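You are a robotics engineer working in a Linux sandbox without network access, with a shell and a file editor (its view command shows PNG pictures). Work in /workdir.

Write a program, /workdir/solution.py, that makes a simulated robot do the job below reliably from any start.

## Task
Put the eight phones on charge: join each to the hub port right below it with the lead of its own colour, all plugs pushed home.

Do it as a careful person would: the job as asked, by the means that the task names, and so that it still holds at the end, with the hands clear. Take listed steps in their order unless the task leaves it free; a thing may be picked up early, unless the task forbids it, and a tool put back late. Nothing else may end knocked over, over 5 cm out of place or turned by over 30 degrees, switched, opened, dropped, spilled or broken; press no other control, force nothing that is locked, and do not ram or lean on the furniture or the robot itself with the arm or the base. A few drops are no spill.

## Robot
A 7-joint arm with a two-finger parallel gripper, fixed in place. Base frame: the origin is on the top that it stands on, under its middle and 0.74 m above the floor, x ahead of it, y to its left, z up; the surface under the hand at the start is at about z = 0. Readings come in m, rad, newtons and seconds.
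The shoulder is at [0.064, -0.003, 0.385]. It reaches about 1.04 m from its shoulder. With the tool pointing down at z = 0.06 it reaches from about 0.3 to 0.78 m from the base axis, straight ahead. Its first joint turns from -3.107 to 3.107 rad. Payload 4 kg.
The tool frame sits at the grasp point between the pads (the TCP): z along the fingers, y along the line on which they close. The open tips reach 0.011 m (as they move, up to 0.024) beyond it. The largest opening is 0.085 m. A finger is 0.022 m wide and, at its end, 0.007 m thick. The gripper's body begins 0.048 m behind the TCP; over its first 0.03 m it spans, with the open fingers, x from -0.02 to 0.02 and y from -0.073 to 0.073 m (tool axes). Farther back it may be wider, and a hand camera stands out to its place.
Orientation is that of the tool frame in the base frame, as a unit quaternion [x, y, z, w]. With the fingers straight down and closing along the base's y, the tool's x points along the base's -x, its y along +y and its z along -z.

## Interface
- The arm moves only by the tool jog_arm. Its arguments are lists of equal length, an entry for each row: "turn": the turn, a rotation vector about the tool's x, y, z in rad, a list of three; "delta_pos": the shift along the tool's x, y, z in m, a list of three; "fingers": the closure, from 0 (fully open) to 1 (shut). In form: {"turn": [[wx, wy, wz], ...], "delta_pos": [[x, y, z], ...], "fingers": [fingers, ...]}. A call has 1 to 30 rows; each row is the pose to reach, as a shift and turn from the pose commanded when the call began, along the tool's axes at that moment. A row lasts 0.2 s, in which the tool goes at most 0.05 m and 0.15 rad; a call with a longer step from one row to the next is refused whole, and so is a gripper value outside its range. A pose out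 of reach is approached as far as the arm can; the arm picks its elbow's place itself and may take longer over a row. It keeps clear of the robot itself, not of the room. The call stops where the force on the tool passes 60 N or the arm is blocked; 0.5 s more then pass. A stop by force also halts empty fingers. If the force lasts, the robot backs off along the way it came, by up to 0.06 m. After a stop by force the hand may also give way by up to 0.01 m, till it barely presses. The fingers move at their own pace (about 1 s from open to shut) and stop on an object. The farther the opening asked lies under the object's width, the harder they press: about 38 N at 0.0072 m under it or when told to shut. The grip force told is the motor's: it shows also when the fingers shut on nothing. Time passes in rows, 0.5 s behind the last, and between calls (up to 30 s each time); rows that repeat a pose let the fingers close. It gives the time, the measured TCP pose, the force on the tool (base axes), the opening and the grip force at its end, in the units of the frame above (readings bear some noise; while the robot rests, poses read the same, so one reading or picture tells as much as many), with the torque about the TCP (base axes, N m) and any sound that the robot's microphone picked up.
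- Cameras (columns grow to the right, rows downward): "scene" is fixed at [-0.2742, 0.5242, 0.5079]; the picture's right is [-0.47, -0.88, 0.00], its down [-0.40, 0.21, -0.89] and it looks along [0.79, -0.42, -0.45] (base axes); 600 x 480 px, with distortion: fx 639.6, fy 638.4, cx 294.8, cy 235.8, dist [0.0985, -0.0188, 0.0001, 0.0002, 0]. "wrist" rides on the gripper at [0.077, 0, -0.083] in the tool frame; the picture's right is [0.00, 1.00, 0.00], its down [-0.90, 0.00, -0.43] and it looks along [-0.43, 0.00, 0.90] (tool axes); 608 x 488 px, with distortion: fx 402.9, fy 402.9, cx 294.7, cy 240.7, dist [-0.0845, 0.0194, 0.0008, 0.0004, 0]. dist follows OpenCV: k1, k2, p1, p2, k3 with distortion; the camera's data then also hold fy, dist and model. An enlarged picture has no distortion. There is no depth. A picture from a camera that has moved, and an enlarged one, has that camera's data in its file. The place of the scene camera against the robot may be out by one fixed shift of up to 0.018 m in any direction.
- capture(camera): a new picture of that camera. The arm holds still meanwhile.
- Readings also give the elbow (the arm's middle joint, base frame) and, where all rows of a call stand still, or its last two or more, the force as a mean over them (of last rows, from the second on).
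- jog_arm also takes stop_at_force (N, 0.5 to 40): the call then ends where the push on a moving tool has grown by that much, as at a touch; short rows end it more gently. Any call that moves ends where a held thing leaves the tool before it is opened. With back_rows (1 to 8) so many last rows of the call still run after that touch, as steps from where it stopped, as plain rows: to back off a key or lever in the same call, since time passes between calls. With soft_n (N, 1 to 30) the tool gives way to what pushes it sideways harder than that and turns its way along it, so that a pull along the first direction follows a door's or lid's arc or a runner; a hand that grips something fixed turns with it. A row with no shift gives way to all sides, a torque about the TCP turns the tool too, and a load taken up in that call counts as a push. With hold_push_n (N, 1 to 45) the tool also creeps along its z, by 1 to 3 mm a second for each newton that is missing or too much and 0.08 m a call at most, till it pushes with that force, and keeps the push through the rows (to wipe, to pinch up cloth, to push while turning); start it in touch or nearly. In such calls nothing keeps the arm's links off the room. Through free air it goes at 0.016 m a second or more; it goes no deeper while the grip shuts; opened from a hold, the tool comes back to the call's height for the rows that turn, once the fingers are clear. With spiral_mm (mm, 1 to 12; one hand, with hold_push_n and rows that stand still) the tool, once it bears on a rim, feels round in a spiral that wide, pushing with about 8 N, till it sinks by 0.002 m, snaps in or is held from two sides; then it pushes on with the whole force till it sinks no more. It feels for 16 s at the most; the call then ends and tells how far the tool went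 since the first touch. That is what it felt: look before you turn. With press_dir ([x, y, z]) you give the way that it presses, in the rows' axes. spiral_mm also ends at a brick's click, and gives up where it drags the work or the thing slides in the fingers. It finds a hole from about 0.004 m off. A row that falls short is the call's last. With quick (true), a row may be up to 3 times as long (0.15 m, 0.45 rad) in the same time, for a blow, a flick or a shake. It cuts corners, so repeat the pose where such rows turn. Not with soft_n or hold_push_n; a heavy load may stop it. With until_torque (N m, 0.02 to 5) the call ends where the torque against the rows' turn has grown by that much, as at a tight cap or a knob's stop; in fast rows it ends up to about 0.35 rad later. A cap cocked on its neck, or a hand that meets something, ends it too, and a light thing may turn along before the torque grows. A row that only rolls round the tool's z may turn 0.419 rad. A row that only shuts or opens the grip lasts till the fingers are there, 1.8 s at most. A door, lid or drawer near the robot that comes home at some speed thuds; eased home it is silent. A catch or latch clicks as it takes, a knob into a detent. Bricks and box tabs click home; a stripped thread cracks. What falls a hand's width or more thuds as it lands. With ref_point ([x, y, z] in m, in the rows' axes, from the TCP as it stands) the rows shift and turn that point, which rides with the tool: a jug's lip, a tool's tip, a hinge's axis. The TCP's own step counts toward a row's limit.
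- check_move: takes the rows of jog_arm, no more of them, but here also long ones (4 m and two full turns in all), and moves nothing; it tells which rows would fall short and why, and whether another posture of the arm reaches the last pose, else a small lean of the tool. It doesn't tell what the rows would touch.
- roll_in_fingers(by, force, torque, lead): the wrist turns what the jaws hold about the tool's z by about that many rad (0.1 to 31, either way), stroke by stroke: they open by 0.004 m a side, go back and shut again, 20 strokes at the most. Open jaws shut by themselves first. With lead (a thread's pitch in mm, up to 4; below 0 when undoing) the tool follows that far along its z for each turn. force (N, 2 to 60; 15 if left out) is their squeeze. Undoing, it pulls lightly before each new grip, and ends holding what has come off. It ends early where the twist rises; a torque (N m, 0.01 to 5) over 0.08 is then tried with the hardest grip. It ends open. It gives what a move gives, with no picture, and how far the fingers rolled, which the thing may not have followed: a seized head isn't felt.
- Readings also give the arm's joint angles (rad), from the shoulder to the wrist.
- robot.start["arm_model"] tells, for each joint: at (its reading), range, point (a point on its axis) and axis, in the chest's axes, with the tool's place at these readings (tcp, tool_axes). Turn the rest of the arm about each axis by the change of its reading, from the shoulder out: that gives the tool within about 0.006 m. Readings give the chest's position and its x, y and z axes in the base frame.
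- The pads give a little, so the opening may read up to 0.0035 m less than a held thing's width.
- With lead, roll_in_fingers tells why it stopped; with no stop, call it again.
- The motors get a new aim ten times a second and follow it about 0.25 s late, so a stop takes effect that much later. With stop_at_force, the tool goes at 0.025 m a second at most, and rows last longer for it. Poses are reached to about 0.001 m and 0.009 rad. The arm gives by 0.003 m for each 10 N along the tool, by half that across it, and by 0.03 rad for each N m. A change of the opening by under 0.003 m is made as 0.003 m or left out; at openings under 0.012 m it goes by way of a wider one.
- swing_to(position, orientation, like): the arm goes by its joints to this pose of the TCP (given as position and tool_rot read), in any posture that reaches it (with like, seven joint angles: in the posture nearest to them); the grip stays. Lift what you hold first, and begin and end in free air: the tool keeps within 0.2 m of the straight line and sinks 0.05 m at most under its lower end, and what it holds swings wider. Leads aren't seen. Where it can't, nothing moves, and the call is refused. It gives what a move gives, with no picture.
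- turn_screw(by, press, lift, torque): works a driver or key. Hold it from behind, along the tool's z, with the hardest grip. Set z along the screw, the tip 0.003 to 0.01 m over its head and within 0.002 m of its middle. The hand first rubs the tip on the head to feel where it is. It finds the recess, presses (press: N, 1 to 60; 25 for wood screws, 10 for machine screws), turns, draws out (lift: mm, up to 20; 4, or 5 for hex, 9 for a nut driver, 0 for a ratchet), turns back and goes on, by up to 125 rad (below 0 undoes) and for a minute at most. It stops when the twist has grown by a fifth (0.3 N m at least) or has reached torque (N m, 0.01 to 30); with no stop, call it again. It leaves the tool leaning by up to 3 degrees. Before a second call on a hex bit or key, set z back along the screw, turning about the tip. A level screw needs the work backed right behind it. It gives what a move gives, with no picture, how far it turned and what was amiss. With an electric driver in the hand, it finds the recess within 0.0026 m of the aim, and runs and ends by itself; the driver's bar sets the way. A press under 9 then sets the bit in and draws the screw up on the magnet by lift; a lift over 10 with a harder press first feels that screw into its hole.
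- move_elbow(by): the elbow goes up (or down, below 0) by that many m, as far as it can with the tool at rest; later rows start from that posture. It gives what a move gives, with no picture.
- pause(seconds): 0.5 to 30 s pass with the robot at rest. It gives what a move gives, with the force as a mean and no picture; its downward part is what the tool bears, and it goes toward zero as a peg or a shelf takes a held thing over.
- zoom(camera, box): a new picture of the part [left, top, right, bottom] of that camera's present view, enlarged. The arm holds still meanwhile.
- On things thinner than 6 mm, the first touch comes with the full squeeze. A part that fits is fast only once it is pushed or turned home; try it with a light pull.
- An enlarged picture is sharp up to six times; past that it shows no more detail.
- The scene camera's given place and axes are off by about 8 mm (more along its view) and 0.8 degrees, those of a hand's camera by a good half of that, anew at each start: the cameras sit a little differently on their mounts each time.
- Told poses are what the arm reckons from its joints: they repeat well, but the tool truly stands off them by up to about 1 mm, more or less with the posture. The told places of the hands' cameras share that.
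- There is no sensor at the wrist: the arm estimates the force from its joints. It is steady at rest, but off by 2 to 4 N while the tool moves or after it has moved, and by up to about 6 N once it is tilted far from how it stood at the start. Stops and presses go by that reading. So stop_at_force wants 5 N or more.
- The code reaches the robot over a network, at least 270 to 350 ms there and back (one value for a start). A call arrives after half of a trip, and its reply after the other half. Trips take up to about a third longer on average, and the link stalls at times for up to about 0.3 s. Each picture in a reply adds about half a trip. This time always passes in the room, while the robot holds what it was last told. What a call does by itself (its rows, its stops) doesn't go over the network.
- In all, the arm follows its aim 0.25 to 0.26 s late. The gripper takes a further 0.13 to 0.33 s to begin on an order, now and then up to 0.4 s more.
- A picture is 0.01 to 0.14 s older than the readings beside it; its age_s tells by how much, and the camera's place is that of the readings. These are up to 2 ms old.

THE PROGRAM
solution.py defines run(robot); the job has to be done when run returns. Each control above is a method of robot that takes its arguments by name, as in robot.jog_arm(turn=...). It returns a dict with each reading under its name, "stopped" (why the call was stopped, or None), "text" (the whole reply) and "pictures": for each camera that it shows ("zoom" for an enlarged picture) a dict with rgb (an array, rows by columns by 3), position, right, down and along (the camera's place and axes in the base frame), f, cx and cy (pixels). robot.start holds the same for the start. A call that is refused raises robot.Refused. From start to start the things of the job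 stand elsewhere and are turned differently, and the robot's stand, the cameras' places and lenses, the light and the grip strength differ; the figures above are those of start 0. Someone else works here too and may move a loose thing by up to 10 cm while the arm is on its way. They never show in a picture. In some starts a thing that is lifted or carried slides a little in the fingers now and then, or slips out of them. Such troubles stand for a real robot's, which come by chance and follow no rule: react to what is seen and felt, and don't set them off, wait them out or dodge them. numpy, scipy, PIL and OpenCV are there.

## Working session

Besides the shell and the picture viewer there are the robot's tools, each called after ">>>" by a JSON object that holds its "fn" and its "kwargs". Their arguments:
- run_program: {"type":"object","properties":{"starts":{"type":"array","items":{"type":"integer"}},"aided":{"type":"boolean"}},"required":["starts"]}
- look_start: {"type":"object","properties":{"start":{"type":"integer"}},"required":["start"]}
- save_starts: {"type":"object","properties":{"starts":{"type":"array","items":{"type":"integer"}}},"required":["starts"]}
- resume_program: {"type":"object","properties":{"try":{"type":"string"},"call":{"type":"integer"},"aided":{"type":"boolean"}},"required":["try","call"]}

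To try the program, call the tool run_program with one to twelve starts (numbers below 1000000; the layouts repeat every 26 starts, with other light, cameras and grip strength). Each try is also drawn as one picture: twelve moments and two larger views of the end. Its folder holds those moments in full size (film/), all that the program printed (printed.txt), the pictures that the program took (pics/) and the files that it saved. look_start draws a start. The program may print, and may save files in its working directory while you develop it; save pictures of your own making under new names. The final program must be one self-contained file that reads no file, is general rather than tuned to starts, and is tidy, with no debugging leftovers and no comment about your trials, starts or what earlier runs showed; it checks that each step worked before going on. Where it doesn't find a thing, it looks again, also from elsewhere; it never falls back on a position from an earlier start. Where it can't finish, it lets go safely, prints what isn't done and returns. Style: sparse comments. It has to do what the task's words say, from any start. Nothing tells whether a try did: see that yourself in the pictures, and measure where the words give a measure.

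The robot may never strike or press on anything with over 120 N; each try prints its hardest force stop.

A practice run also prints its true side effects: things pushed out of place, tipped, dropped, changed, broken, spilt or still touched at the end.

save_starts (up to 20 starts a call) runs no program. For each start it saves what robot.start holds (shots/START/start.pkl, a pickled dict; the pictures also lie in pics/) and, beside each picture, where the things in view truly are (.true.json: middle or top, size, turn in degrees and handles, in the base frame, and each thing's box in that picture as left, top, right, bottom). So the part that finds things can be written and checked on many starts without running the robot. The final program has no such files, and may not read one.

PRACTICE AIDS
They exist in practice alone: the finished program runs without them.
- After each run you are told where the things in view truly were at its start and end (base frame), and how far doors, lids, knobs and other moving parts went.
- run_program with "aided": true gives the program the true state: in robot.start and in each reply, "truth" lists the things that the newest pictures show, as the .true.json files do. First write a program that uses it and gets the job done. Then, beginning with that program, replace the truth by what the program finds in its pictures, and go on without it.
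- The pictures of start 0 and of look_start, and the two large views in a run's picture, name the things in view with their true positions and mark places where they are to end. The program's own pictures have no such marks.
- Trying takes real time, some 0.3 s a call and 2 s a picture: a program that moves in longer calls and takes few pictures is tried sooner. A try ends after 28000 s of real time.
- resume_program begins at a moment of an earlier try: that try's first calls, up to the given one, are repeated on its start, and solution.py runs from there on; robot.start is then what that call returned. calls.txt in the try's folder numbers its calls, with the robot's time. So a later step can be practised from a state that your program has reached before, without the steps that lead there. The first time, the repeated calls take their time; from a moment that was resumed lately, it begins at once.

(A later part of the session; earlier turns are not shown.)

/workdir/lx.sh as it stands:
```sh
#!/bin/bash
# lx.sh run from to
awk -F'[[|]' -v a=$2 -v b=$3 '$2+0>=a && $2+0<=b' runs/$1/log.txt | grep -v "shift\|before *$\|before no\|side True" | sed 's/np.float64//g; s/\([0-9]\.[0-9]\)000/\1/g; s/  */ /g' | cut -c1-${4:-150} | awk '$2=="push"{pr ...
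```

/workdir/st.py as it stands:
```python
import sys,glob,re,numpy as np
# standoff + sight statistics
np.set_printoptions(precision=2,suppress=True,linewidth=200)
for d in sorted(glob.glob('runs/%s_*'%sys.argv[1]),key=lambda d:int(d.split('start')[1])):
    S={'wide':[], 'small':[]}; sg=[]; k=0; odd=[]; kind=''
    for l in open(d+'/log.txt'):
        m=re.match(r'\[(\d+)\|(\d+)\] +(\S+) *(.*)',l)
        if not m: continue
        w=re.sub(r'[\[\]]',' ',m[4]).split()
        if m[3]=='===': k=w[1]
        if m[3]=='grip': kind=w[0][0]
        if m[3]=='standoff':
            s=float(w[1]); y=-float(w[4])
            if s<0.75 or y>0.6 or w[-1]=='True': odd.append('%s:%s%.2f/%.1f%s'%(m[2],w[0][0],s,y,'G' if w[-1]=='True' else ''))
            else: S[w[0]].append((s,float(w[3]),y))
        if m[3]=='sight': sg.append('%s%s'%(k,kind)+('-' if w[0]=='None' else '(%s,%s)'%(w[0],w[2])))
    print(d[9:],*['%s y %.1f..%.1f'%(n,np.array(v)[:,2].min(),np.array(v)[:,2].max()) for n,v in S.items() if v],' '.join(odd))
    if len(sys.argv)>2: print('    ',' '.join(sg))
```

View /workdir/v/m.jpg

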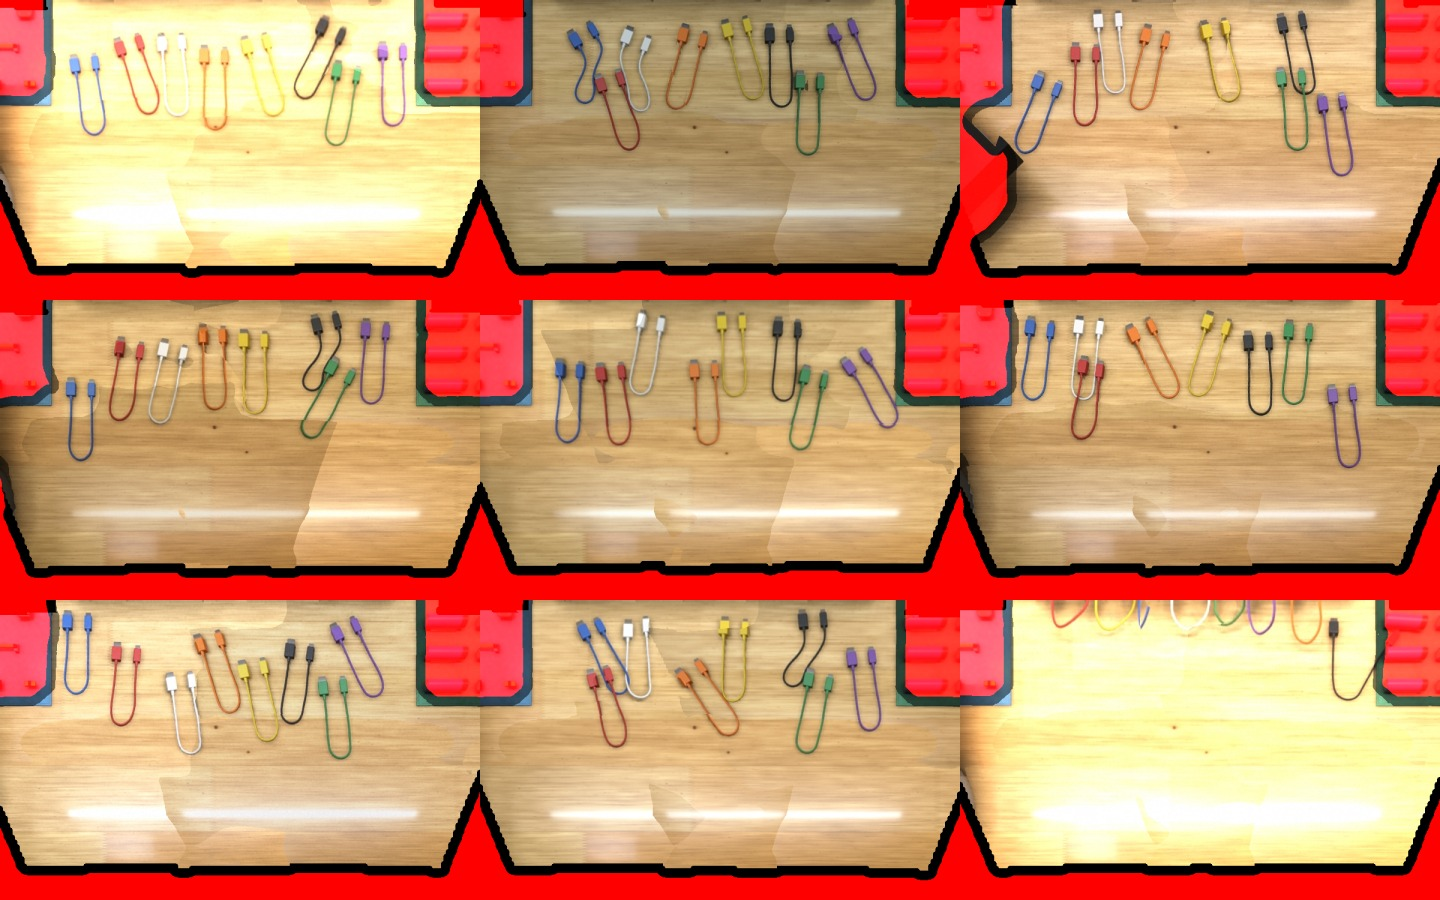

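>>> {"fn": "run_program", "kwargs": {"starts": [1,2,4,5,8,11,12,19,20,21,23,25], "aided": true}}

```text
start 1: the program ran to its end; ended at 1135 s after 703 calls; force stops 0; side effects: none; picture: runs/033_start1/film.png
truly, at the start (base frame, m): red charging lead middle [0.295, 0.225, 0.002]; wide red plug middle [0.282, 0.296, 0.004], turned -3.0 degrees; small red plug middle [0.315, 0.293, 0.004], turned -3.0 degrees; yellow charging lead middle [0.521, 0.225, 0.002]; wide yellow plug middle [0.495, 0.293, 0.004], turned 8.0 degrees; small yellow plug middle [0.529, 0.296, 0.004], turned 8.0 degrees; blue charging lead middle [0.22, 0.145, 0.002]; wide blue plug middle [0.224, 0.217, 0.004], turned -17.0 degrees; small blue plug middle [0.256, 0.206, 0.004], turned -17.0 degrees; white charging lead middle [0.382, 0.171, 0.002]; wide white plug middle [0.348, 0.234, 0.004], turned 15.0 degrees; small white plug middle [0.381, 0.242, 0.004], turned 15.0 degrees; green charging lead middle [0.653, 0.209, 0.002]; wide green plug middle [0.636, 0.28, 0.004], turned 0.0 degrees; small green plug middle [0.67, 0.278, 0.004], turned 0.0 degrees; purple charging lead middle [0.708, 0.195, 0.002]
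truly, at the end (base frame, m): red charging lead middle [0.26, 0.32, 0.067]; wide red plug middle [0.247, 0.342, 0.032], turned 0.0 degrees; small red plug middle [0.248, 0.395, 0.079], turned 0.0 degrees; yellow charging lead middle [0.337, 0.324, 0.045]; wide yellow plug middle [0.313, 0.342, 0.032], turned 0.0 degrees; small yellow plug middle [0.314, 0.395, 0.079], turned 0.0 degrees; blue charging lead middle [0.4, 0.323, 0.049]; wide blue plug middle [0.379, 0.342, 0.032], turned 0.0 degrees; small blue plug middle [0.379, 0.395, 0.079], turned 0.0 degrees; white charging lead middle [0.469, 0.324, 0.046]; wide white plug middle [0.445, 0.342, 0.032], turned 0.0 degrees; small white plug middle [0.446, 0.395, 0.079], turned 0.0 degrees; green charging lead middle [0.533, 0.322, 0.044]; wide green plug middle [0.511, 0.342, 0.032], turned 0.0 degrees; small green plug middle [0.511, 0.395, 0.079], turned 0.0 degrees; purple charging lead middle [0.6, 0.324, 0.045]
All phones are on charge.

start 2: the program ran to its end; ended at 1335 s after 772 calls; force stops 0; side effects: none; picture: runs/033_start2/film.png
truly, at the start (base frame, m): red charging lead middle [0.31, 0.221, 0.002]; wide red plug middle [0.286, 0.289, 0.004], turned 6.0 degrees; small red plug middle [0.32, 0.291, 0.004], turned 6.0 degrees; yellow charging lead middle [0.515, 0.171, 0.002]; wide yellow plug middle [0.499, 0.242, 0.004], turned -1.0 degrees; small yellow plug middle [0.533, 0.24, 0.004], turned -1.0 degrees; blue charging lead middle [0.249, 0.223, 0.002]; wide blue plug middle [0.211, 0.284, 0.004], turned 18.0 degrees; small blue plug middle [0.244, 0.294, 0.004], turned 18.0 degrees; white charging lead middle [0.373, 0.207, 0.002]; wide white plug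 middle [0.353, 0.276, 0.004], turned 3.0 degrees; small white plug middle [0.387, 0.277, 0.004], turned 2.0 degrees; green charging lead middle [0.631, 0.154, 0.002]; wide green plug middle [0.625, 0.226, 0.004], turned -9.0 degrees; small green plug middle [0.658, 0.219, 0.004], turned -9.0 degrees; purple charging lead middle [0.691, 0.232, 0.002]
truly, at the end (base frame, m): red charging lead middle [0.27, 0.321, 0.048]; wide red plug middle [0.247, 0.342, 0.032], turned 0.0 degrees; small red plug middle [0.248, 0.395, 0.079], turned 0.0 degrees; yellow charging lead middle [0.336, 0.322, 0.045]; wide yellow plug middle [0.313, 0.342, 0.032], turned 0.0 degrees; small yellow plug middle [0.313, 0.395, 0.079], turned 0.0 degrees; blue charging lead middle [0.402, 0.321, 0.048]; wide blue plug middle [0.379, 0.342, 0.032], turned 0.0 degrees; small blue plug middle [0.379, 0.395, 0.079], turned 0.0 degrees; white charging lead middle [0.469, 0.321, 0.046]; wide white plug middle [0.445, 0.342, 0.032], turned 0.0 degrees; small white plug middle [0.445, 0.395, 0.079], turned 0.0 degrees; green charging lead middle [0.533, 0.319, 0.046]; wide green plug middle [0.511, 0.342, 0.032], turned 0.0 degrees; small green plug middle [0.511, 0.395, 0.079], turned 0.0 degrees; purple charging lead middle [0.6, 0.324, 0.045]
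All phones are on charge.

start 4: the program ran to its end; ended at 1129 s after 709 calls; force stops 0; side effects: none; picture: runs/033_start4/film.png
truly, at the start (base frame, m): red charging lead middle [0.315, 0.155, 0.002]; wide red plug middle [0.288, 0.221, 0.004], turned 12.0 degrees; small red plug middle [0.308, 0.225, 0.004], turned 17.0 degrees; yellow charging lead middle [0.5, 0.225, 0.002]; wide yellow plug middle [0.494, 0.297, 0.004], turned -9.0 degrees; small yellow plug middle [0.528, 0.291, 0.004], turned -9.0 degrees; blue charging lead middle [0.225, 0.21, 0.002]; wide blue plug middle [0.215, 0.281, 0.004], turned -5.0 degrees; small blue plug middle [0.249, 0.277, 0.004], turned -5.0 degrees; white charging lead middle [0.351, 0.22, 0.002]; wide white plug middle [0.333, 0.29, 0.004], turned 1.0 degrees; small white plug middle [0.367, 0.289, 0.004], turned 1.0 degrees; green charging lead middle [0.651, 0.223, 0.002]; wide green plug middle [0.638, 0.294, 0.004], turned -3.0 degrees; small green plug middle [0.672, 0.291, 0.004], turned -3.0 degrees; purple charging lead middle [0.719, 0.123, 0.002]
truly, at the end (base frame, m): red charging lead middle [0.258, 0.309, 0.067]; wide red plug middle [0.247, 0.342, 0.032], turned 0.0 degrees; small red plug middle [0.248, 0.395, 0.079], turned 0.0 degrees; yellow charging lead middle [0.338, 0.317, 0.042]; wide yellow plug middle [0.313, 0.342, 0.032], turned 0.0 degrees; small yellow plug middle [0.314, 0.395, 0.079], turned 0.0 degrees; blue charging lead middle [0.406, 0.331, 0.055]; wide blue plug middle [0.379, 0.342, 0.033], turned 1.0 degrees; small blue plug middle [0.379, 0.395, 0.079], turned 0.0 degrees; white charging lead middle [0.468, 0.322, 0.045]; wide white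 plug middle [0.445, 0.342, 0.032], turned 0.0 degrees; small white plug middle [0.444, 0.395, 0.079], turned 0.0 degrees; green charging lead middle [0.532, 0.318, 0.044]; wide green plug middle [0.511, 0.342, 0.031], turned 0.0 degrees; small green plug middle [0.511, 0.395, 0.079], turned 0.0 degrees; purple charging lead middle [0.601, 0.326, 0.046]
All phones are on charge.

start 5: the program ran to its end; ended at 1245 s after 756 calls; force stops 0; side effects: none; picture: runs/033_start5/film.png
truly, at the start (base frame, m): red charging lead middle [0.372, 0.11, 0.002]; wide red plug middle [0.327, 0.166, 0.004], turned 25.0 degrees; small red plug middle [0.359, 0.179, 0.004], turned 25.0 degrees; yellow charging lead middle [0.544, 0.141, 0.002]; wide yellow plug middle [0.543, 0.214, 0.004], turned -13.0 degrees; small yellow plug middle [0.576, 0.205, 0.004], turned -13.0 degrees; blue charging lead middle [0.307, 0.178, 0.002]; wide blue plug middle [0.316, 0.233, 0.004], turned 5.0 degrees; small blue plug middle [0.35, 0.235, 0.004], turned 5.0 degrees; white charging lead middle [0.428, 0.14, 0.002]; wide white plug middle [0.409, 0.21, 0.004], turned 1.0 degrees; small white plug middle [0.443, 0.21, 0.004], turned 1.0 degrees; green charging lead middle [0.715, 0.101, 0.002]; wide green plug middle [0.696, 0.165, 0.004], turned 2.0 degrees; small green plug middle [0.721, 0.175, 0.004], turned 0.0 degrees; purple charging lead middle [0.746, 0.168, 0.002]
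truly, at the end (base frame, m): red charging lead middle [0.32, 0.271, 0.047]; wide red plug middle [0.297, 0.292, 0.032], turned 0.0 degrees; small red plug middle [0.298, 0.345, 0.079], turned 0.0 degrees; yellow charging lead middle [0.386, 0.274, 0.044]; wide yellow plug middle [0.363, 0.292, 0.032], turned 0.0 degrees; small yellow plug middle [0.364, 0.345, 0.079], turned 0.0 degrees; blue charging lead middle [0.403, 0.267, 0.052]; wide blue plug middle [0.429, 0.292, 0.032], turned 0.0 degrees; small blue plug middle [0.429, 0.345, 0.079], turned 0.0 degrees; white charging lead middle [0.518, 0.274, 0.045]; wide white plug middle [0.495, 0.292, 0.032], turned 0.0 degrees; small white plug middle [0.495, 0.345, 0.079], turned 0.0 degrees; green charging lead middle [0.582, 0.26, 0.054]; wide green plug middle [0.561, 0.292, 0.032], turned 0.0 degrees; small green plug middle [0.561, 0.345, 0.079], turned 0.0 degrees; purple charging lead middle [0.655, 0.282, 0.051]
All phones are on charge.

start 8: the program ran to its end; ended at 1321 s after 863 calls; force stops 0; side effects: none; picture: runs/033_start8/film.png
truly, at the start (base frame, m): red charging lead middle [0.327, 0.121, 0.002]; wide red plug middle [0.286, 0.18, 0.004], turned 22.0 degrees; small red plug middle [0.318, 0.192, 0.004], turned 20.0 degrees; yellow charging lead middle [0.518, 0.154, 0.002]; wide yellow plug middle [0.493, 0.223, 0.004], turned 7.0 degrees; small yellow plug middle [0.527, 0.225, 0.004], turned 7.0 degrees; blue charging lead middle [0.217, 0.133, 0.002]; wide blue plug middle [0.211, 0.205, 0.004], turned -9.0 degrees; small blue plug middle [0.245, 0.199, 0.004], turned -9.0 degrees; white charging lead middle [0.362, 0.177, 0.002]; wide white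 plug middle [0.352, 0.249, 0.004], turned -6.0 degrees; small white plug middle [0.386, 0.244, 0.004], turned -6.0 degrees; green charging lead middle [0.649, 0.129, 0.003]; wide green plug middle [0.632, 0.199, 0.004], turned 1.0 degrees; small green plug middle [0.666, 0.198, 0.004], turned 0.0 degrees; purple charging lead middle [0.743, 0.195, 0.002]
truly, at the end (base frame, m): red charging lead middle [0.271, 0.272, 0.048]; wide red plug middle [0.247, 0.292, 0.032], turned 0.0 degrees; small red plug middle [0.247, 0.345, 0.079], turned 0.0 degrees; yellow charging lead middle [0.336, 0.272, 0.046]; wide yellow plug middle [0.313, 0.292, 0.032], turned 0.0 degrees; small yellow plug middle [0.313, 0.345, 0.079], turned 0.0 degrees; blue charging lead middle [0.402, 0.271, 0.048]; wide blue plug middle [0.379, 0.292, 0.033], turned 0.0 degrees; small blue plug middle [0.379, 0.345, 0.079], turned 0.0 degrees; white charging lead middle [0.455, 0.256, 0.056]; wide white plug middle [0.445, 0.291, 0.033], turned -1.0 degrees; small white plug middle [0.445, 0.345, 0.079], turned 0.0 degrees; green charging lead middle [0.534, 0.271, 0.046]; wide green plug middle [0.511, 0.292, 0.032], turned 0.0 degrees; small green plug middle [0.511, 0.345, 0.079], turned 0.0 degrees; purple charging lead middle [0.597, 0.265, 0.044]
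All phones are on charge.

start 11: the program ran to its end; ended at 1113 s after 683 calls; force stops 0; side effects: none; picture: runs/033_start11/film.png
truly, at the start (base frame, m): red charging lead middle [0.341, 0.151, 0.002]; wide red plug middle [0.339, 0.223, 0.004], turned -11.0 degrees; small red plug middle [0.372, 0.215, 0.004], turned -11.0 degrees; yellow charging lead middle [0.574, 0.169, 0.002]; wide yellow plug middle [0.546, 0.236, 0.004], turned 9.0 degrees; small yellow plug middle [0.58, 0.24, 0.004], turned 9.0 degrees; blue charging lead middle [0.278, 0.168, 0.002]; wide blue plug middle [0.26, 0.238, 0.004], turned 2.0 degrees; small blue plug middle [0.294, 0.238, 0.004], turned 2.0 degrees; white charging lead middle [0.412, 0.214, 0.002]; wide white plug middle [0.39, 0.283, 0.004], turned 4.0 degrees; small white plug middle [0.424, 0.284, 0.004], turned 4.0 degrees; green charging lead middle [0.682, 0.144, 0.002]; wide green plug middle [0.686, 0.217, 0.004], turned -16.0 degrees; small green plug middle [0.718, 0.206, 0.004], turned -16.0 degrees; purple charging lead middle [0.746, 0.227, 0.002]
truly, at the end (base frame, m): red charging lead middle [0.319, 0.317, 0.049]; wide red plug middle [0.297, 0.342, 0.032], turned 0.0 degrees; small red plug middle [0.297, 0.395, 0.079], turned 0.0 degrees; yellow charging lead middle [0.385, 0.323, 0.044]; wide yellow plug middle [0.363, 0.342, 0.032], turned 0.0 degrees; small yellow plug middle [0.363, 0.395, 0.079], turned 0.0 degrees; blue charging lead middle [0.452, 0.321, 0.048]; wide blue plug middle [0.429, 0.342, 0.032], turned 0.0 degrees; small blue plug middle [0.429, 0.395, 0.079], turned 0.0 degrees; white charging lead middle [0.518, 0.325, 0.045]; wide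 white plug middle [0.495, 0.342, 0.032], turned 0.0 degrees; small white plug middle [0.494, 0.395, 0.079], turned 0.0 degrees; green charging lead middle [0.583, 0.321, 0.044]; wide green plug middle [0.561, 0.342, 0.032], turned 0.0 degrees; small green plug middle [0.56, 0.395, 0.079], turned 0.0 degrees; purple charging lead middle [0.658, 0.33, 0.068]
All phones are on charge.

start 12: the program ran to its end; ended at 1509 s after 878 calls; force stops 0; side effects: none; picture: runs/033_start12/film.png
truly, at the start (base frame, m): red charging lead middle [0.36, 0.151, 0.002]; wide red plug middle [0.341, 0.22, 0.004], turned 2.0 degrees; small red plug middle [0.375, 0.22, 0.004], turned 2.0 degrees; yellow charging lead middle [0.551, 0.177, 0.002]; wide yellow plug middle [0.546, 0.25, 0.004], turned -10.0 degrees; small yellow plug middle [0.579, 0.243, 0.004], turned -10.0 degrees; blue charging lead middle [0.263, 0.136, 0.002]; wide blue plug middle [0.268, 0.208, 0.004], turned -18.0 degrees; small blue plug middle [0.3, 0.196, 0.004], turned -18.0 degrees; white charging lead middle [0.404, 0.234, 0.002]; wide white plug middle [0.361, 0.293, 0.004], turned 23.0 degrees; small white plug middle [0.393, 0.305, 0.004], turned 23.0 degrees; green charging lead middle [0.696, 0.237, 0.002]; wide green plug middle [0.682, 0.308, 0.004], turned -2.0 degrees; small green plug middle [0.716, 0.305, 0.004], turned -2.0 degrees; purple charging lead middle [0.758, 0.216, 0.002]
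truly, at the end (base frame, m): red charging lead middle [0.32, 0.321, 0.048]; wide red plug middle [0.297, 0.342, 0.032], turned 0.0 degrees; small red plug middle [0.297, 0.395, 0.079], turned 0.0 degrees; yellow charging lead middle [0.387, 0.324, 0.045]; wide yellow plug middle [0.363, 0.342, 0.032], turned 0.0 degrees; small yellow plug middle [0.363, 0.395, 0.079], turned 0.0 degrees; blue charging lead middle [0.45, 0.31, 0.051]; wide blue plug middle [0.429, 0.342, 0.032], turned 0.0 degrees; small blue plug middle [0.429, 0.395, 0.079], turned 0.0 degrees; white charging lead middle [0.516, 0.31, 0.052]; wide white plug middle [0.495, 0.342, 0.032], turned 0.0 degrees; small white plug middle [0.495, 0.395, 0.079], turned 0.0 degrees; green charging lead middle [0.584, 0.321, 0.044]; wide green plug middle [0.561, 0.342, 0.032], turned 0.0 degrees; small green plug middle [0.561, 0.395, 0.079], turned 0.0 degrees; purple charging lead middle [0.648, 0.32, 0.042]
All phones are on charge.

start 19: the program ran to its end; ended at 5113 s after 2946 calls; force stops 0; side effects: none; picture: runs/033_start19/film.png
truly, at the start (base frame, m): red charging lead middle [0.356, 0.153, 0.003]; wide red plug middle [0.325, 0.216, 0.004], turned 14.0 degrees; small red plug middle [0.351, 0.225, 0.004], turned 17.0 degrees; yellow charging lead middle [0.559, 0.232, 0.002]; wide yellow plug middle [0.544, 0.303, 0.004], turned -2.0 degrees; small yellow plug middle [0.578, 0.301, 0.004], turned -2.0 degrees; blue charging lead middle [0.355, 0.239, 0.004]; wide blue plug middle [0.31, 0.297, 0.004], turned 27.0 degrees; small blue plug middle [0.337, 0.305, 0.004], turned 28.0 degrees; white charging lead middle [0.401, 0.233, 0.005]; wide white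 plug middle [0.383, 0.298, 0.004], turned -2.0 degrees; small white plug middle [0.413, 0.306, 0.004], turned 4.0 degrees; green charging lead middle [0.688, 0.145, 0.002]; wide green plug middle [0.685, 0.217, 0.004], turned -11.0 degrees; small green plug middle [0.718, 0.209, 0.004], turned -11.0 degrees; purple charging lead middle [0.783, 0.184, 0.002]
truly, at the end (base frame, m): red charging lead middle [0.321, 0.322, 0.048]; wide red plug middle [0.297, 0.342, 0.032], turned 0.0 degrees; small red plug middle [0.297, 0.395, 0.079], turned 0.0 degrees; yellow charging lead middle [0.386, 0.326, 0.043]; wide yellow plug middle [0.363, 0.342, 0.032], turned 0.0 degrees; small yellow plug middle [0.363, 0.395, 0.079], turned 0.0 degrees; blue charging lead middle [0.45, 0.311, 0.051]; wide blue plug middle [0.429, 0.342, 0.032], turned 0.0 degrees; small blue plug middle [0.429, 0.395, 0.079], turned 0.0 degrees; white charging lead middle [0.519, 0.324, 0.045]; wide white plug middle [0.495, 0.342, 0.032], turned 0.0 degrees; small white plug middle [0.495, 0.395, 0.079], turned 0.0 degrees; green charging lead middle [0.584, 0.321, 0.045]; wide green plug middle [0.561, 0.342, 0.032], turned 0.0 degrees; small green plug middle [0.561, 0.395, 0.079], turned 0.0 degrees; purple charging lead middle [0.651, 0.327, 0.046]
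Not on charge: the phones at ports [7, 8].

start 20: the program ran to its end; ended at 1114 s after 706 calls; force stops 0; side effects: none; picture: runs/033_start20/film.png
truly, at the start (base frame, m): red charging lead middle [0.353, 0.195, 0.002]; wide red plug middle [0.338, 0.265, 0.004], turned -1.0 degrees; small red plug middle [0.372, 0.264, 0.004], turned -1.0 degrees; yellow charging lead middle [0.559, 0.211, 0.002]; wide yellow plug middle [0.543, 0.282, 0.004], turned -1.0 degrees; small yellow plug middle [0.577, 0.28, 0.004], turned -1.0 degrees; blue charging lead middle [0.295, 0.17, 0.002]; wide blue plug middle [0.257, 0.231, 0.004], turned 18.0 degrees; small blue plug middle [0.289, 0.241, 0.004], turned 18.0 degrees; white charging lead middle [0.418, 0.221, 0.002]; wide white plug middle [0.409, 0.293, 0.004], turned -7.0 degrees; small white plug middle [0.443, 0.287, 0.004], turned -7.0 degrees; green charging lead middle [0.705, 0.213, 0.002]; wide green plug middle [0.687, 0.283, 0.004], turned 1.0 degrees; small green plug middle [0.721, 0.282, 0.004], turned 1.0 degrees; purple charging lead middle [0.773, 0.178, 0.002]
truly, at the end (base frame, m): red charging lead middle [0.319, 0.317, 0.048]; wide red plug middle [0.297, 0.342, 0.032], turned 0.0 degrees; small red plug middle [0.297, 0.395, 0.079], turned 0.0 degrees; yellow charging lead middle [0.386, 0.322, 0.044]; wide yellow plug middle [0.363, 0.342, 0.032], turned 0.0 degrees; small yellow plug middle [0.364, 0.395, 0.079], turned 0.0 degrees; blue charging lead middle [0.452, 0.321, 0.048]; wide blue plug middle [0.429, 0.342, 0.032], turned 0.0 degrees; small blue plug middle [0.429, 0.395, 0.079], turned 0.0 degrees; white charging lead middle [0.517, 0.321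, 0.044]; wide white plug middle [0.495, 0.342, 0.032], turned 0.0 degrees; small white plug middle [0.495, 0.395, 0.079], turned 0.0 degrees; green charging lead middle [0.585, 0.323, 0.045]; wide green plug middle [0.561, 0.342, 0.032], turned 0.0 degrees; small green plug middle [0.561, 0.395, 0.079], turned 0.0 degrees; purple charging lead middle [0.649, 0.32, 0.046]
All phones are on charge.

start 21: the program ran to its end; ended at 1093 s after 686 calls; force stops 0; side effects: none; picture: runs/033_start21/film.png
truly, at the start (base frame, m): red charging lead middle [0.297, 0.166, 0.002]; wide red plug middle [0.287, 0.237, 0.004], turned -6.0 degrees; small red plug middle [0.321, 0.233, 0.004], turned -6.0 degrees; yellow charging lead middle [0.497, 0.212, 0.002]; wide yellow plug middle [0.495, 0.285, 0.004], turned -12.0 degrees; small yellow plug middle [0.528, 0.276, 0.004], turned -12.0 degrees; blue charging lead middle [0.224, 0.228, 0.002]; wide blue plug middle [0.206, 0.299, 0.004], turned 1.0 degrees; small blue plug middle [0.24, 0.298, 0.004], turned 1.0 degrees; white charging lead middle [0.367, 0.22, 0.002]; wide white plug middle [0.353, 0.291, 0.004], turned -2.0 degrees; small white plug middle [0.387, 0.289, 0.004], turned -2.0 degrees; green charging lead middle [0.646, 0.203, 0.002]; wide green plug middle [0.635, 0.275, 0.004], turned -5.0 degrees; small green plug middle [0.669, 0.271, 0.004], turned -5.0 degrees; purple charging lead middle [0.73, 0.247, 0.002]
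truly, at the end (base frame, m): red charging lead middle [0.27, 0.321, 0.048]; wide red plug middle [0.247, 0.342, 0.032], turned 0.0 degrees; small red plug middle [0.248, 0.395, 0.079], turned 0.0 degrees; yellow charging lead middle [0.338, 0.316, 0.043]; wide yellow plug middle [0.313, 0.342, 0.032], turned 0.0 degrees; small yellow plug middle [0.313, 0.395, 0.079], turned 0.0 degrees; blue charging lead middle [0.402, 0.323, 0.046]; wide blue plug middle [0.379, 0.342, 0.032], turned 0.0 degrees; small blue plug middle [0.379, 0.395, 0.079], turned 0.0 degrees; white charging lead middle [0.469, 0.317, 0.047]; wide white plug middle [0.445, 0.342, 0.032], turned 0.0 degrees; small white plug middle [0.445, 0.395, 0.079], turned 0.0 degrees; green charging lead middle [0.534, 0.323, 0.044]; wide green plug middle [0.511, 0.342, 0.032], turned 0.0 degrees; small green plug middle [0.511, 0.395, 0.079], turned 0.0 degrees; purple charging lead middle [0.6, 0.323, 0.044]
All phones are on charge.

start 23: the program ran to its end; ended at 1391 s after 852 calls; force stops 0; side effects: none; picture: runs/033_start23/film.png
truly, at the start (base frame, m): red charging lead middle [0.356, 0.151, 0.002]; wide red plug middle [0.33, 0.219, 0.004], turned 7.0 degrees; small red plug middle [0.364, 0.222, 0.004], turned 7.0 degrees; yellow charging lead middle [0.567, 0.192, 0.002]; wide yellow plug middle [0.544, 0.261, 0.004], turned 5.0 degrees; small yellow plug middle [0.578, 0.263, 0.004], turned 5.0 degrees; blue charging lead middle [0.306, 0.233, 0.002]; wide blue plug middle [0.289, 0.3, 0.004], turned 9.0 degrees; small blue plug middle [0.323, 0.304, 0.004], turned 9.0 degrees; white charging lead middle [0.394, 0.212, 0.002]; wide white plug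 middle [0.4, 0.287, 0.004], turned -28.0 degrees; small white plug middle [0.43, 0.27, 0.004], turned -28.0 degrees; green charging lead middle [0.698, 0.179, 0.002]; wide green plug middle [0.689, 0.251, 0.004], turned -6.0 degrees; small green plug middle [0.723, 0.246, 0.004], turned -6.0 degrees; purple charging lead middle [0.772, 0.236, 0.002]
truly, at the end (base frame, m): red charging lead middle [0.32, 0.321, 0.047]; wide red plug middle [0.297, 0.342, 0.032], turned 0.0 degrees; small red plug middle [0.298, 0.395, 0.079], turned 0.0 degrees; yellow charging lead middle [0.388, 0.328, 0.047]; wide yellow plug middle [0.363, 0.342, 0.032], turned 0.0 degrees; small yellow plug middle [0.363, 0.395, 0.079], turned 0.0 degrees; blue charging lead middle [0.44, 0.306, 0.054]; wide blue plug middle [0.429, 0.342, 0.032], turned 0.0 degrees; small blue plug middle [0.429, 0.395, 0.079], turned 0.0 degrees; white charging lead middle [0.521, 0.324, 0.045]; wide white plug middle [0.495, 0.342, 0.032], turned 0.0 degrees; small white plug middle [0.495, 0.395, 0.079], turned 0.0 degrees; green charging lead middle [0.582, 0.318, 0.044]; wide green plug middle [0.561, 0.342, 0.032], turned 0.0 degrees; small green plug middle [0.561, 0.395, 0.079], turned 0.0 degrees; purple charging lead middle [0.649, 0.324, 0.044]
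All phones are on charge.

start 25: the program ran to its end; ended at 1265 s after 756 calls; force stops 0; side effects: none; picture: runs/033_start25/film.png
truly, at the start (base frame, m): red charging lead middle [0.339, 0.163, 0.004]; wide red plug middle [0.344, 0.234, 0.004], turned -18.0 degrees; small red plug middle [0.376, 0.224, 0.004], turned -17.0 degrees; yellow charging lead middle [0.561, 0.207, 0.002]; wide yellow plug middle [0.547, 0.279, 0.004], turned -2.0 degrees; small yellow plug middle [0.581, 0.276, 0.004], turned -2.0 degrees; blue charging lead middle [0.296, 0.187, 0.003]; wide blue plug middle [0.261, 0.251, 0.004], turned 17.0 degrees; small blue plug middle [0.293, 0.257, 0.004], turned 15.0 degrees; white charging lead middle [0.388, 0.251, 0.002]; wide white plug middle [0.339, 0.307, 0.004], turned 7.0 degrees; small white plug middle [0.373, 0.31, 0.004], turned 7.0 degrees; green charging lead middle [0.709, 0.238, 0.002]; wide green plug middle [0.688, 0.307, 0.004], turned 4.0 degrees; small green plug middle [0.722, 0.308, 0.004], turned 4.0 degrees; purple charging lead middle [0.769, 0.115, 0.002]
truly, at the end (base frame, m): red charging lead middle [0.316, 0.309, 0.053]; wide red plug middle [0.297, 0.342, 0.032], turned 0.0 degrees; small red plug middle [0.298, 0.395, 0.079], turned 0.0 degrees; yellow charging lead middle [0.387, 0.325, 0.045]; wide yellow plug middle [0.363, 0.342, 0.032], turned 0.0 degrees; small yellow plug middle [0.363, 0.395, 0.079], turned 0.0 degrees; blue charging lead middle [0.449, 0.31, 0.054]; wide blue plug middle [0.429, 0.342, 0.032], turned 0.0 degrees; small blue plug middle [0.429, 0.395, 0.079], turned 0.0 degrees; white charging lead middle [0.533, 0.346, 0.059]; wide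 white plug middle [0.495, 0.342, 0.033], turned 0.0 degrees; small white plug middle [0.495, 0.395, 0.079], turned 0.0 degrees; green charging lead middle [0.584, 0.323, 0.044]; wide green plug middle [0.561, 0.342, 0.032], turned 0.0 degrees; small green plug middle [0.561, 0.395, 0.079], turned 0.0 degrees; purple charging lead middle [0.65, 0.324, 0.046]
All phones are on charge.
```

```bash
cd /workdir && cp -r src keep/src033 && python3 lg.py 033 | cut -c1-900; python3 st.py 033
```

```text
033_start1 702|216  |0: l2 d3.*.* |1: d6.*.* |2:.*.* |3: d3.*.* |4: d7.*.* |5:.*.* |6: d6.*.* |7:.*.*
033_start2 771|234  |0: d2 d3.*.* |1: d1.*.* |2: d6 d2 (90 x-0.1 y1.4 z0.2 t93).*.* |3:.*.* |4: l6 d7.*.* |5:.*.* |6: l6.*.* |7: d7.*.*
033_start4 708|212  |0: d2 d3 l0 (40 x-0.0 y-0.1 z-0.0 t93).*.* |1: d6.*.* |2:.*.* |3: d7 (109 x-0.1 y0.3 z0.1 t93).*.* |4: (128 x-0.0 y-0.0 z0.7 t95). (129 x-0.0 y-0.2 z0.1 t95). (130 x0.2 y0.0 z0.8 t95).*.* |5:.*.* |6:.*.* |7:.*.*
033_start5 755|228  |0:.*.* |1: d2 d3.*.* |2: d6.*.* |3:.*.* |4: d7 d4 l4 l4.*.* |5:.*.* |6: l6.*.* |7:.*.*
033_start8 862|284  |0: d2 l3.*.* |1: d6 (95 x-0.2 y0.1 z0.1 t94).*.* |2:.*.* |3: l3 (163 x0.3 y-0.2 z0.5 t94).* (170 x0.2 y-0.0 z-0.7 t94). [499|170 pull 0.9689] <500|170 the plug has shifted in the fi>.* |4: d4.*.* |5: d7.*.* |6:.*.* |7:.*.*
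033_start11 682|210  |0: d2 d3.*.* |1: d6 d1 (65 x-0.4 y0.0 z0.2 t94).*.* |2: d7.*.* |3:.*.* |4:.*.* |5:.*.* |6:.*.* |7:.*.*
033_start12 877|265  |0: l2 d3.*.* |1: d6.*.* |2: l2.*.* |3: l3.*.* |4: d7.*.* |5:.*.* |6:.*.* |7: d7 l7 l7.* [753|223 cannot (array([-0.0129, -0.0415,  0.0035]), 1.06)] [753|223 unplug] {758|223 ['heard: pop']} l7.*.*
033_start19 2945|825  |0: d0 d0 d3.*.* |1: d6.*.* |2: l3 l3 l2.*.* |3:.*.* |4: l7.*.* |5:.*.* |6:.*.* |7:.*. [727|210 pull 1.0307] <728|210 the plug has shifted in the fi>~ [737|213 cannot (array([ 0.0482, -0.0311,  0.0035]), 0.4)] [737|213 unplug] {742|213 ['heard: pop']}.* <791|228 the plug is no longer there > <800|232 the plug is no longer there > [804|233 unplug] {809|233 ['heard: pop']} d7.* <880|255 the plug does not show clearly> <889|259 the hand cannot get at it > [893|260 unplug] {898|260 ['heard: pop']}. [940|271 pull 0.2101] <960|279 the plug is no longer there > <979|287 the plug does not show clearly> d7.* [1042|305 cannot (array([ 0.0542, -0.0825,  0.0035]), -0.03)] [1042|305 unplug] {1047|305 ['heard: pop']}. [1089|316 pull 0.0766] [1094|317 press].* [1110|319 cannot (array([ 0.0439, -0.0626,  0.0035]), 0.39)] [1110|319 unplug] {1115|319 ['heard: pop']} d7.* [1182|338 ca
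033_start20 705|216  |0: d2 d3.*.* |1:.*.* |2: d6 d2.*.* |3: (103 x-0.3 y0.9 z0.4 t93).* (110 x0.2 y0.4 z-0.7 t95).* |4: l6 d7.*.* |5:.*.* |6:.*.* |7:.*.*
033_start21 685|205  |0: d2 d3.*.* |1:.* (60 x0.3 y2.0 z0.1 t92).* |2: d6. [261|78 pull 0.2023] [266|79 press].*.* |3:.*.* |4: d7 (123 x-0.2 y0.7 z0.4 t94).*.* |5:.*.* |6:.*.* |7:.*.*
033_start23 851|247  |0: d0 l2 d3 (40 x-0.9 y-0.2 z-0.5 t93).*.* |1: l6.*.* |2: (84 x-0.2 y-0.9 z-0.2 t94).*.* |3: d7.*.* |4:.* (135 x-1.0 y-2.0 z0.3 t89).* |5:.*.* |6:.*.* |7:. [638|185 pull 0.0891] [643|186 press].*. [680|193 pull 1.0916] <681|193 the plug has shifted in the fi> [688|195 press]. [699|195 pull 0.0890] [706|197 cannot (array([ 0.0291, -0.0335,  0.0035]), -0.13)] [706|197 unplug] {711|197 ['heard: pop']} d7 {759|212 6: the held thing left the tool; the commanded pose is now the measured one ['heard: t} <759|212 stopped in row 6: the held thi>.*.*
033_start25 755|228  |0:.*.* |1: l2 d3 d6.*.* |2:.*.* |3: d3 l3.*.* |4: d7.*.* |5:.*.* |6: d6 l6.*.* |7:.*.*
start1 wide y -1.2..-0.0 small y -1.0..-0.8 200:s0.66/-1.0 202:s0.68/-1.0
start2 wide y -1.5..-0.2 small y -1.2..-0.8 218:s0.64/-1.0 220:s0.64/-0.8
start4 wide y -1.0..0.2 small y -1.2..-1.0 196:s0.63/-0.8 198:s0.64/-0.8
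start5 wide y -1.2..0.2 small y -1.2..-0.5 212:s0.65/-1.2 214:s0.64/-1.0
start8 wide y -1.2..-0.0 small y -1.5..-0.8 172:s0.49/5.2G 268:s0.64/-1.0 270:s0.64/-1.0
start11 wide y -1.5..-0.0 small y -1.2..-0.5 194:s0.64/-1.8 196:s0.65/-1.8
start12 wide y -1.2..-0.0 small y -1.2..-0.5 224:w0.42/7.8 249:s0.67/-0.5 251:s0.67/-0.5
start19 wide y -1.5..0.2 small y -1.2..-0.2 212:s0.46/5.0G 214:w0.42/8.2 234:w0.46/8.2 261:w0.43/8.2 272:w0.40/8.5 306:w0.38/8.2 317:w1.01/2.8 320:w0.40/8.2 339:w0.39/8.2 366:w0.39/8.5 385:w0.39/8.2 396:w1.02/1.2 399:w0.39/8.5 418:w0.40/8.0 437:w0.41/8.2 452:w0.39/8.2 471:w0.38/8.2 484:w0.35/8.0 503:w0.34/8.5 505:s0.35/-1.0G 523:w0.36/7.8 575:w0.37/8.0 597:w0.39/8.8 625:w0.39/7.8 647:w0.40/7.8 666:w0.37/8.5 679:w0.34/8.2 698:w0.40/8.5 709:w1.04/1.2 712:w0.36/8.0 737:w0.39/2.2 768:w0.36/8.2 779:w1.04/1.0 782:w0.38/8.5 801:w0.40/8.5
start20 wide y -1.2..0.2 small y -1.0..-0.2 200:s0.66/-0.8 202:s0.66/-0.8
start21 wide y -1.2..0.2 small y -1.2..-0.8 79:w1.17/4.5 189:s0.66/-1.0 191:s0.65/-0.8
start23 wide y -1.5..-0.2 small y -1.2..-0.5 186:w0.80/4.8 194:w1.00/1.2 195:s0.48/5.0G 198:w0.39/7.2 231:s0.68/-0.8 233:s0.67/-0.8
start25 wide y -1.2..-0.0 small y -1.2..-0.2 212:s0.62/-1.0 214:s0.63/-1.8
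```

```bash
cd /workdir && python3 lg.py 033 | grep start19 | cut -c850-3500; ./lx.sh 033_start19 660 905 | cut -c1-220
```

```text
unplug] {1115|319 ['heard: pop']} d7.* [1182|338 cannot (array([ 0.0478, -0.0689,  0.0035]), 0.3)] [1182|338 unplug] {1187|338 ['heard: pop']} |7:.* [1254|365 cannot (array([ 0.0461, -0.0652,  0.0035]), 0.34)] [1254|365 unplug] {1259|365 ['heard: pop']} d7.* [1325|384 cannot (array([ 0.0474, -0.0632,  0.0035]), 0.35)] [1325|384 unplug] {1330|384 ['heard: pop']}. [1372|395 pull 0.0382] [1377|396 press].* [1393|398 cannot (array([ 0.047 , -0.0633,  0.0035]), 0.36)] [1393|398 unplug] {1398|398 ['heard: pop']} d7.* [1465|417 cannot (array([ 0.0327, -0.0428,  0.0035]), 0.77)] [1465|417 unplug] {1470|417 ['heard: pop']} d7.* [1536|436 cannot (array([ 0.0529, -0.0737,  0.0035]), 0.05)] [1536|436 unplug] {1541|436 ['heard: pop']}...* [1602|451 cannot (array([ 0.0427, -0.0574,  0.0035]), 0.44)] [1602|451 unplug] {1607|451 ['heard: pop']} d7.* [1673|470 cannot (array([ 0.0464, -0.0638,  0.0035]), 0.36)] [1673|470 unplug] {1678|470 ['heard: pop']}.* [1724|483 cannot (array([ 0.044 , -0.0617,  0.0035]), 0.3)] [1724|483 unplug] {1729|483 ['heard: pop']} {1731|483 ['heard: pop']} d7.* [1796|502 cannot (array([ 0.032 , -0.0372,  0.0035]), 0.86)] [1796|502 unplug] {1801|502 ['heard: pop']} |6: [1837|522 cannot None] [1837|522 unplug] {1842|522 3: the held thing left the tool; the commanded pose is now the measured one ['heard: p} d7 l6 l6 l6 l6.* <2012|568 the plug is not square in the > <2027|573 the plug is not square in the > [2032|574 unplug] {2037|574 ['heard: pop']}.* <2088|590 the plug is not square in the > <2103|595 the plug is not square in the > [2108|596 unplug] {2113|596 ['heard: pop']} d6.* <2187|618 the plug is not square in the > <2202|623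 the plug is not square in the > [2207|624 unplug] {2212|624 ['heard: pop']}.* <2263|640 the plug is not square in the > <2278|645 the plug is not square in the > [2283|646 unplug] {2288|646 ['heard: pop']} d6 |7:.* [2356|665 cannot (array([ 0.0477, -0.0616,  0.0035]), 0.32)] [2356|665 unplug] {2361|665 ['heard: pop']}.* [2408|678 cannot (array([ 0.0452, -0.0583,  0.0035]), 0.36)] [2408|678 unplug] {2413|678 ['heard: pop']} d7.* [2479|697 cannot (array([ 0.0479, -0.0611,  0.0035]), 0.33)] [2479|697 unplug] {2484|697 ['heard: pop']}. [2526|708 pull 0.0573] [2531|709 press].* [2547|711 cannot (array([ 0.0453, -0.0595,  0.0035]), 0.34)] [2547|711 unplug] {2552|711 ['heard: pop']} d7 d7.* [2640|736 cannot (array([ 0.0163, -0.0275,  0.0035]), 1.06)] [2640|736 unplug] {2645|736 ['heard: pop']} d7.* [2737|767 cannot (array([ 0.0524, -0.0659,  0.0035]), 0.07)] [2737|767 unplug] {2742|767 ['heard: pop']}. [2784|778 pull 0.0572] [2789|779 press].* [2805|781 cannot (array([ 0.0449
[663|192] standoff wide 1.1500 0.4 [-0.5 0.25 0. ] False
[664|193] standoff small 1.2500 0.4 [-0.5 0.75 0. ] False
[664|193] inspect 6 [-0.2, -0.8]
[664|193] === port 7 1138.7
[664|193] inspect 7 [-1000.0, -1000.0]
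[676|198] scan 7:2/0.6 map198
[679|200] side 1.0245
[681|201] close 7 wide [-0.3453 -0.1613 0.004 ] yaw 64 pitch -0 score 1.02 no truth
[684|201] grip wide 0.0160 tilt 0.35 strain -0.219 [-0.6995 2.7001 1.6 ] [ 0.2529 -0.1048 0.0191] [-0. 1.1 -0.5 1.7 0.3 0.7 -1. ]
[689|202] sight [-0. 0. 0.2] 0.3518
7.1/6.7 10.3/4.5 16.2/3.9 21.4/3.4 
[697|203] ! jog_arm None ['heard: snap']
18.5/-1.8 
[702|204] standoff wide 0.9800 0.4500 [-0.25 1. 0. ] False
[702|204] inspect 7 [-1.0, -1000.0]
[707|207] side 0.7952
[709|208] close 7 small [ 0.0625 -0.0775 0.0035] yaw -21 pitch -0 score 0.84 no truth
[712|208] grip small 0.0125 tilt 0.65 strain -0.021 [1.2006 3.1998 4.3 ] [ 1.9995 -1.3821 2.5564] [-0. 1.5 -0.6 0.6 -0.1 0.8 -1.8]
[715|209] sight [-0. 0. 0.2] 0.6518
8.7/5.2 12.5/5.1 16.3/4.5 20.3/3.8 12.7/-6.9 8.8/-15.2 8.4/-16.6 
[727|210] EV pull 1.0307
[730|210] ! jog_arm stopped in row 15: the force on the tool changed by as much as was asked; the commanded pose now lies on the row's line, as far al
[734|211] standoff wide 0.9400 0.4300 [-0.75 0.75 0. ] False
[735|212] standoff small 0.4600 0.3100 [ 1.25 -5. 0. ] True
[735|212] inspect 7 [-0.8, -1000.0]
[737|213] EV cannot (array([ 0.0482, -0.0311, 0.0035]), 0.4)
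[737|213] EV unplug
[741|213] grip wide 0.0160 tilt 0.35 strain 0.010 [-0.1996 2.3 1.5 ] [-0.4702 -0.2937 0.2152] [ 0.3 1.5 -0.3 0.3 0. 1.2 -1.8]
[742|213] ! jog_arm None ['heard: pop']
[747|214] standoff wide 0.4200 0.2600 [-0.5 -8.25 0. ] False
[747|214] inspect 7 [-1000.0, -1000.0]
[759|219] scan 7:2/0.6 map219
[762|221] side 0.8824
[764|222] close 7 wide [ 0.0101 -0.0444 0.004 ] yaw 0 pitch -0 score 0.90 no truth
[767|222] grip wide 0.0160 tilt 0.50 strain 0.005 [1.4007 3.8998 2.8 ] [-0.286 -0.6556 0.0993] [ 0.1 1.6 -0.4 0.4 -0.1 1.1 -1.6]
[772|223] sight [-0.1 0. 0.3] 0.5070
5.9/6.0 11.4/5.2 15.9/3.5 19.8/2.5 18.5/-0.5 
[781|224] ! jog_arm None ['heard: snap']
21.5/-2.4 
[786|225] standoff wide 0.9600 0.4500 [-0.5 1.25 0. ] False
[786|225] inspect 7 [-1.2, -1000.0]
[791|228] side 0.7459
[791|228] SETBACK 7 the plug is no longer there 
[795|229] standoff wide 0.9600 0.4400 [-0.5 1. 0. ] False
[795|229] inspect 7 [-1.0, -1000.0]
[800|232] side 0.7476
[800|232] SETBACK 7 the plug is no longer there 
[804|233] standoff wide 0.9800 0.4400 [-0.25 1.25 0. ] False
[804|233] inspect 7 [-1.2, -1000.0]
[804|233] EV unplug
[808|233] grip wide 0.0160 tilt 0.35 strain 0.010 [-1.9991 5.1004 0.4 ] [-0.87 0.2063 -1.0848] [ 0.3 1.5 -0.3 0.4 -0. 1.2 -1.8]
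[809|233] ! jog_arm None ['heard: pop']
[814|234] standoff wide 0.4600 0.2500 [-0.75 -8.25 0. ] False
[814|234] inspect 7 [-1000.0, -1000.0]
[826|239] scan 7:2/0.7 map239
[826|239] park 7 drag 5 [ 0.4384 -0.1526 0.002 ] [ 0.42 -0.33 0. ] 0.0
[831|240] grip cable 0.0029 tilt -0.05 strain -0.026 [1.9004 2.2997 1.1 ] [-0.3463 -0.4905 -0.1758] [ 0.2 1.4 -0.4 0.6 0.5 1.1 -0.6]
[847|245] scan 7:2/0.7 map245
[850|247] side 0.9787
[852|248] close 7 wide [-0.0284 -0.2217 0.0058] yaw 6 pitch 10 score 0.97 no truth
[855|248] grip wide 0.0160 tilt 0.35 strain -0.042 [1.2 0.0998 2. ] [ 0.5348 -0.7288 0.4313] [ 0. 1.3 -0.3 0.8 0.1 1.1 -1.6]
[860|249] sight [-0.3 0. 0.1] 0.3489
5.9/6.8 9.6/5.3 15.1/4.1 
[867|250] ! jog_arm None ['heard: snap']
14.8/-0.7 20.8/-0.9 
[873|251] standoff wide 0.9900 0.4500 [-0.5 1. 0. ] False
[873|251] inspect 7 [-1.0, -1000.0]
[878|254] side 0.7648
[880|255] close 7 small [ 0.0543 -0.1032 0.0037] yaw -15 pitch -2 score 0.70 no truth
[880|255] SETBACK 7 the plug does not show clearly 
[884|256] standoff wide 0.9900 0.4400 [-0.5 1. 0. ] False
[884|256] inspect 7 [-1.0, -1000.0]
[889|259] side 0.7661
[889|259] SETBACK 7 the hand cannot get at it 
[893|260] standoff wide 0.9700 0.4500 [-0.5 0.5 0. ] False
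[893|260] inspect 7 [-0.5, -1000.0]
[893|260] EV unplug
[897|260] grip wide 0.0160 tilt 0.35 strain 0.010 [-0.3996 2.4001 1.2 ] [-0.8701 0.1563 0.2152] [ 0.3 1.5 -0.3 0.3 -0. 1.2 -1.8]
[898|260] ! jog_arm None ['heard: pop']
[903|261] standoff wide 0.4300 0.2600 [ 0. -8.25 0. ] False
[903|261] inspect 7 [-1000.0, -1000.0]
```

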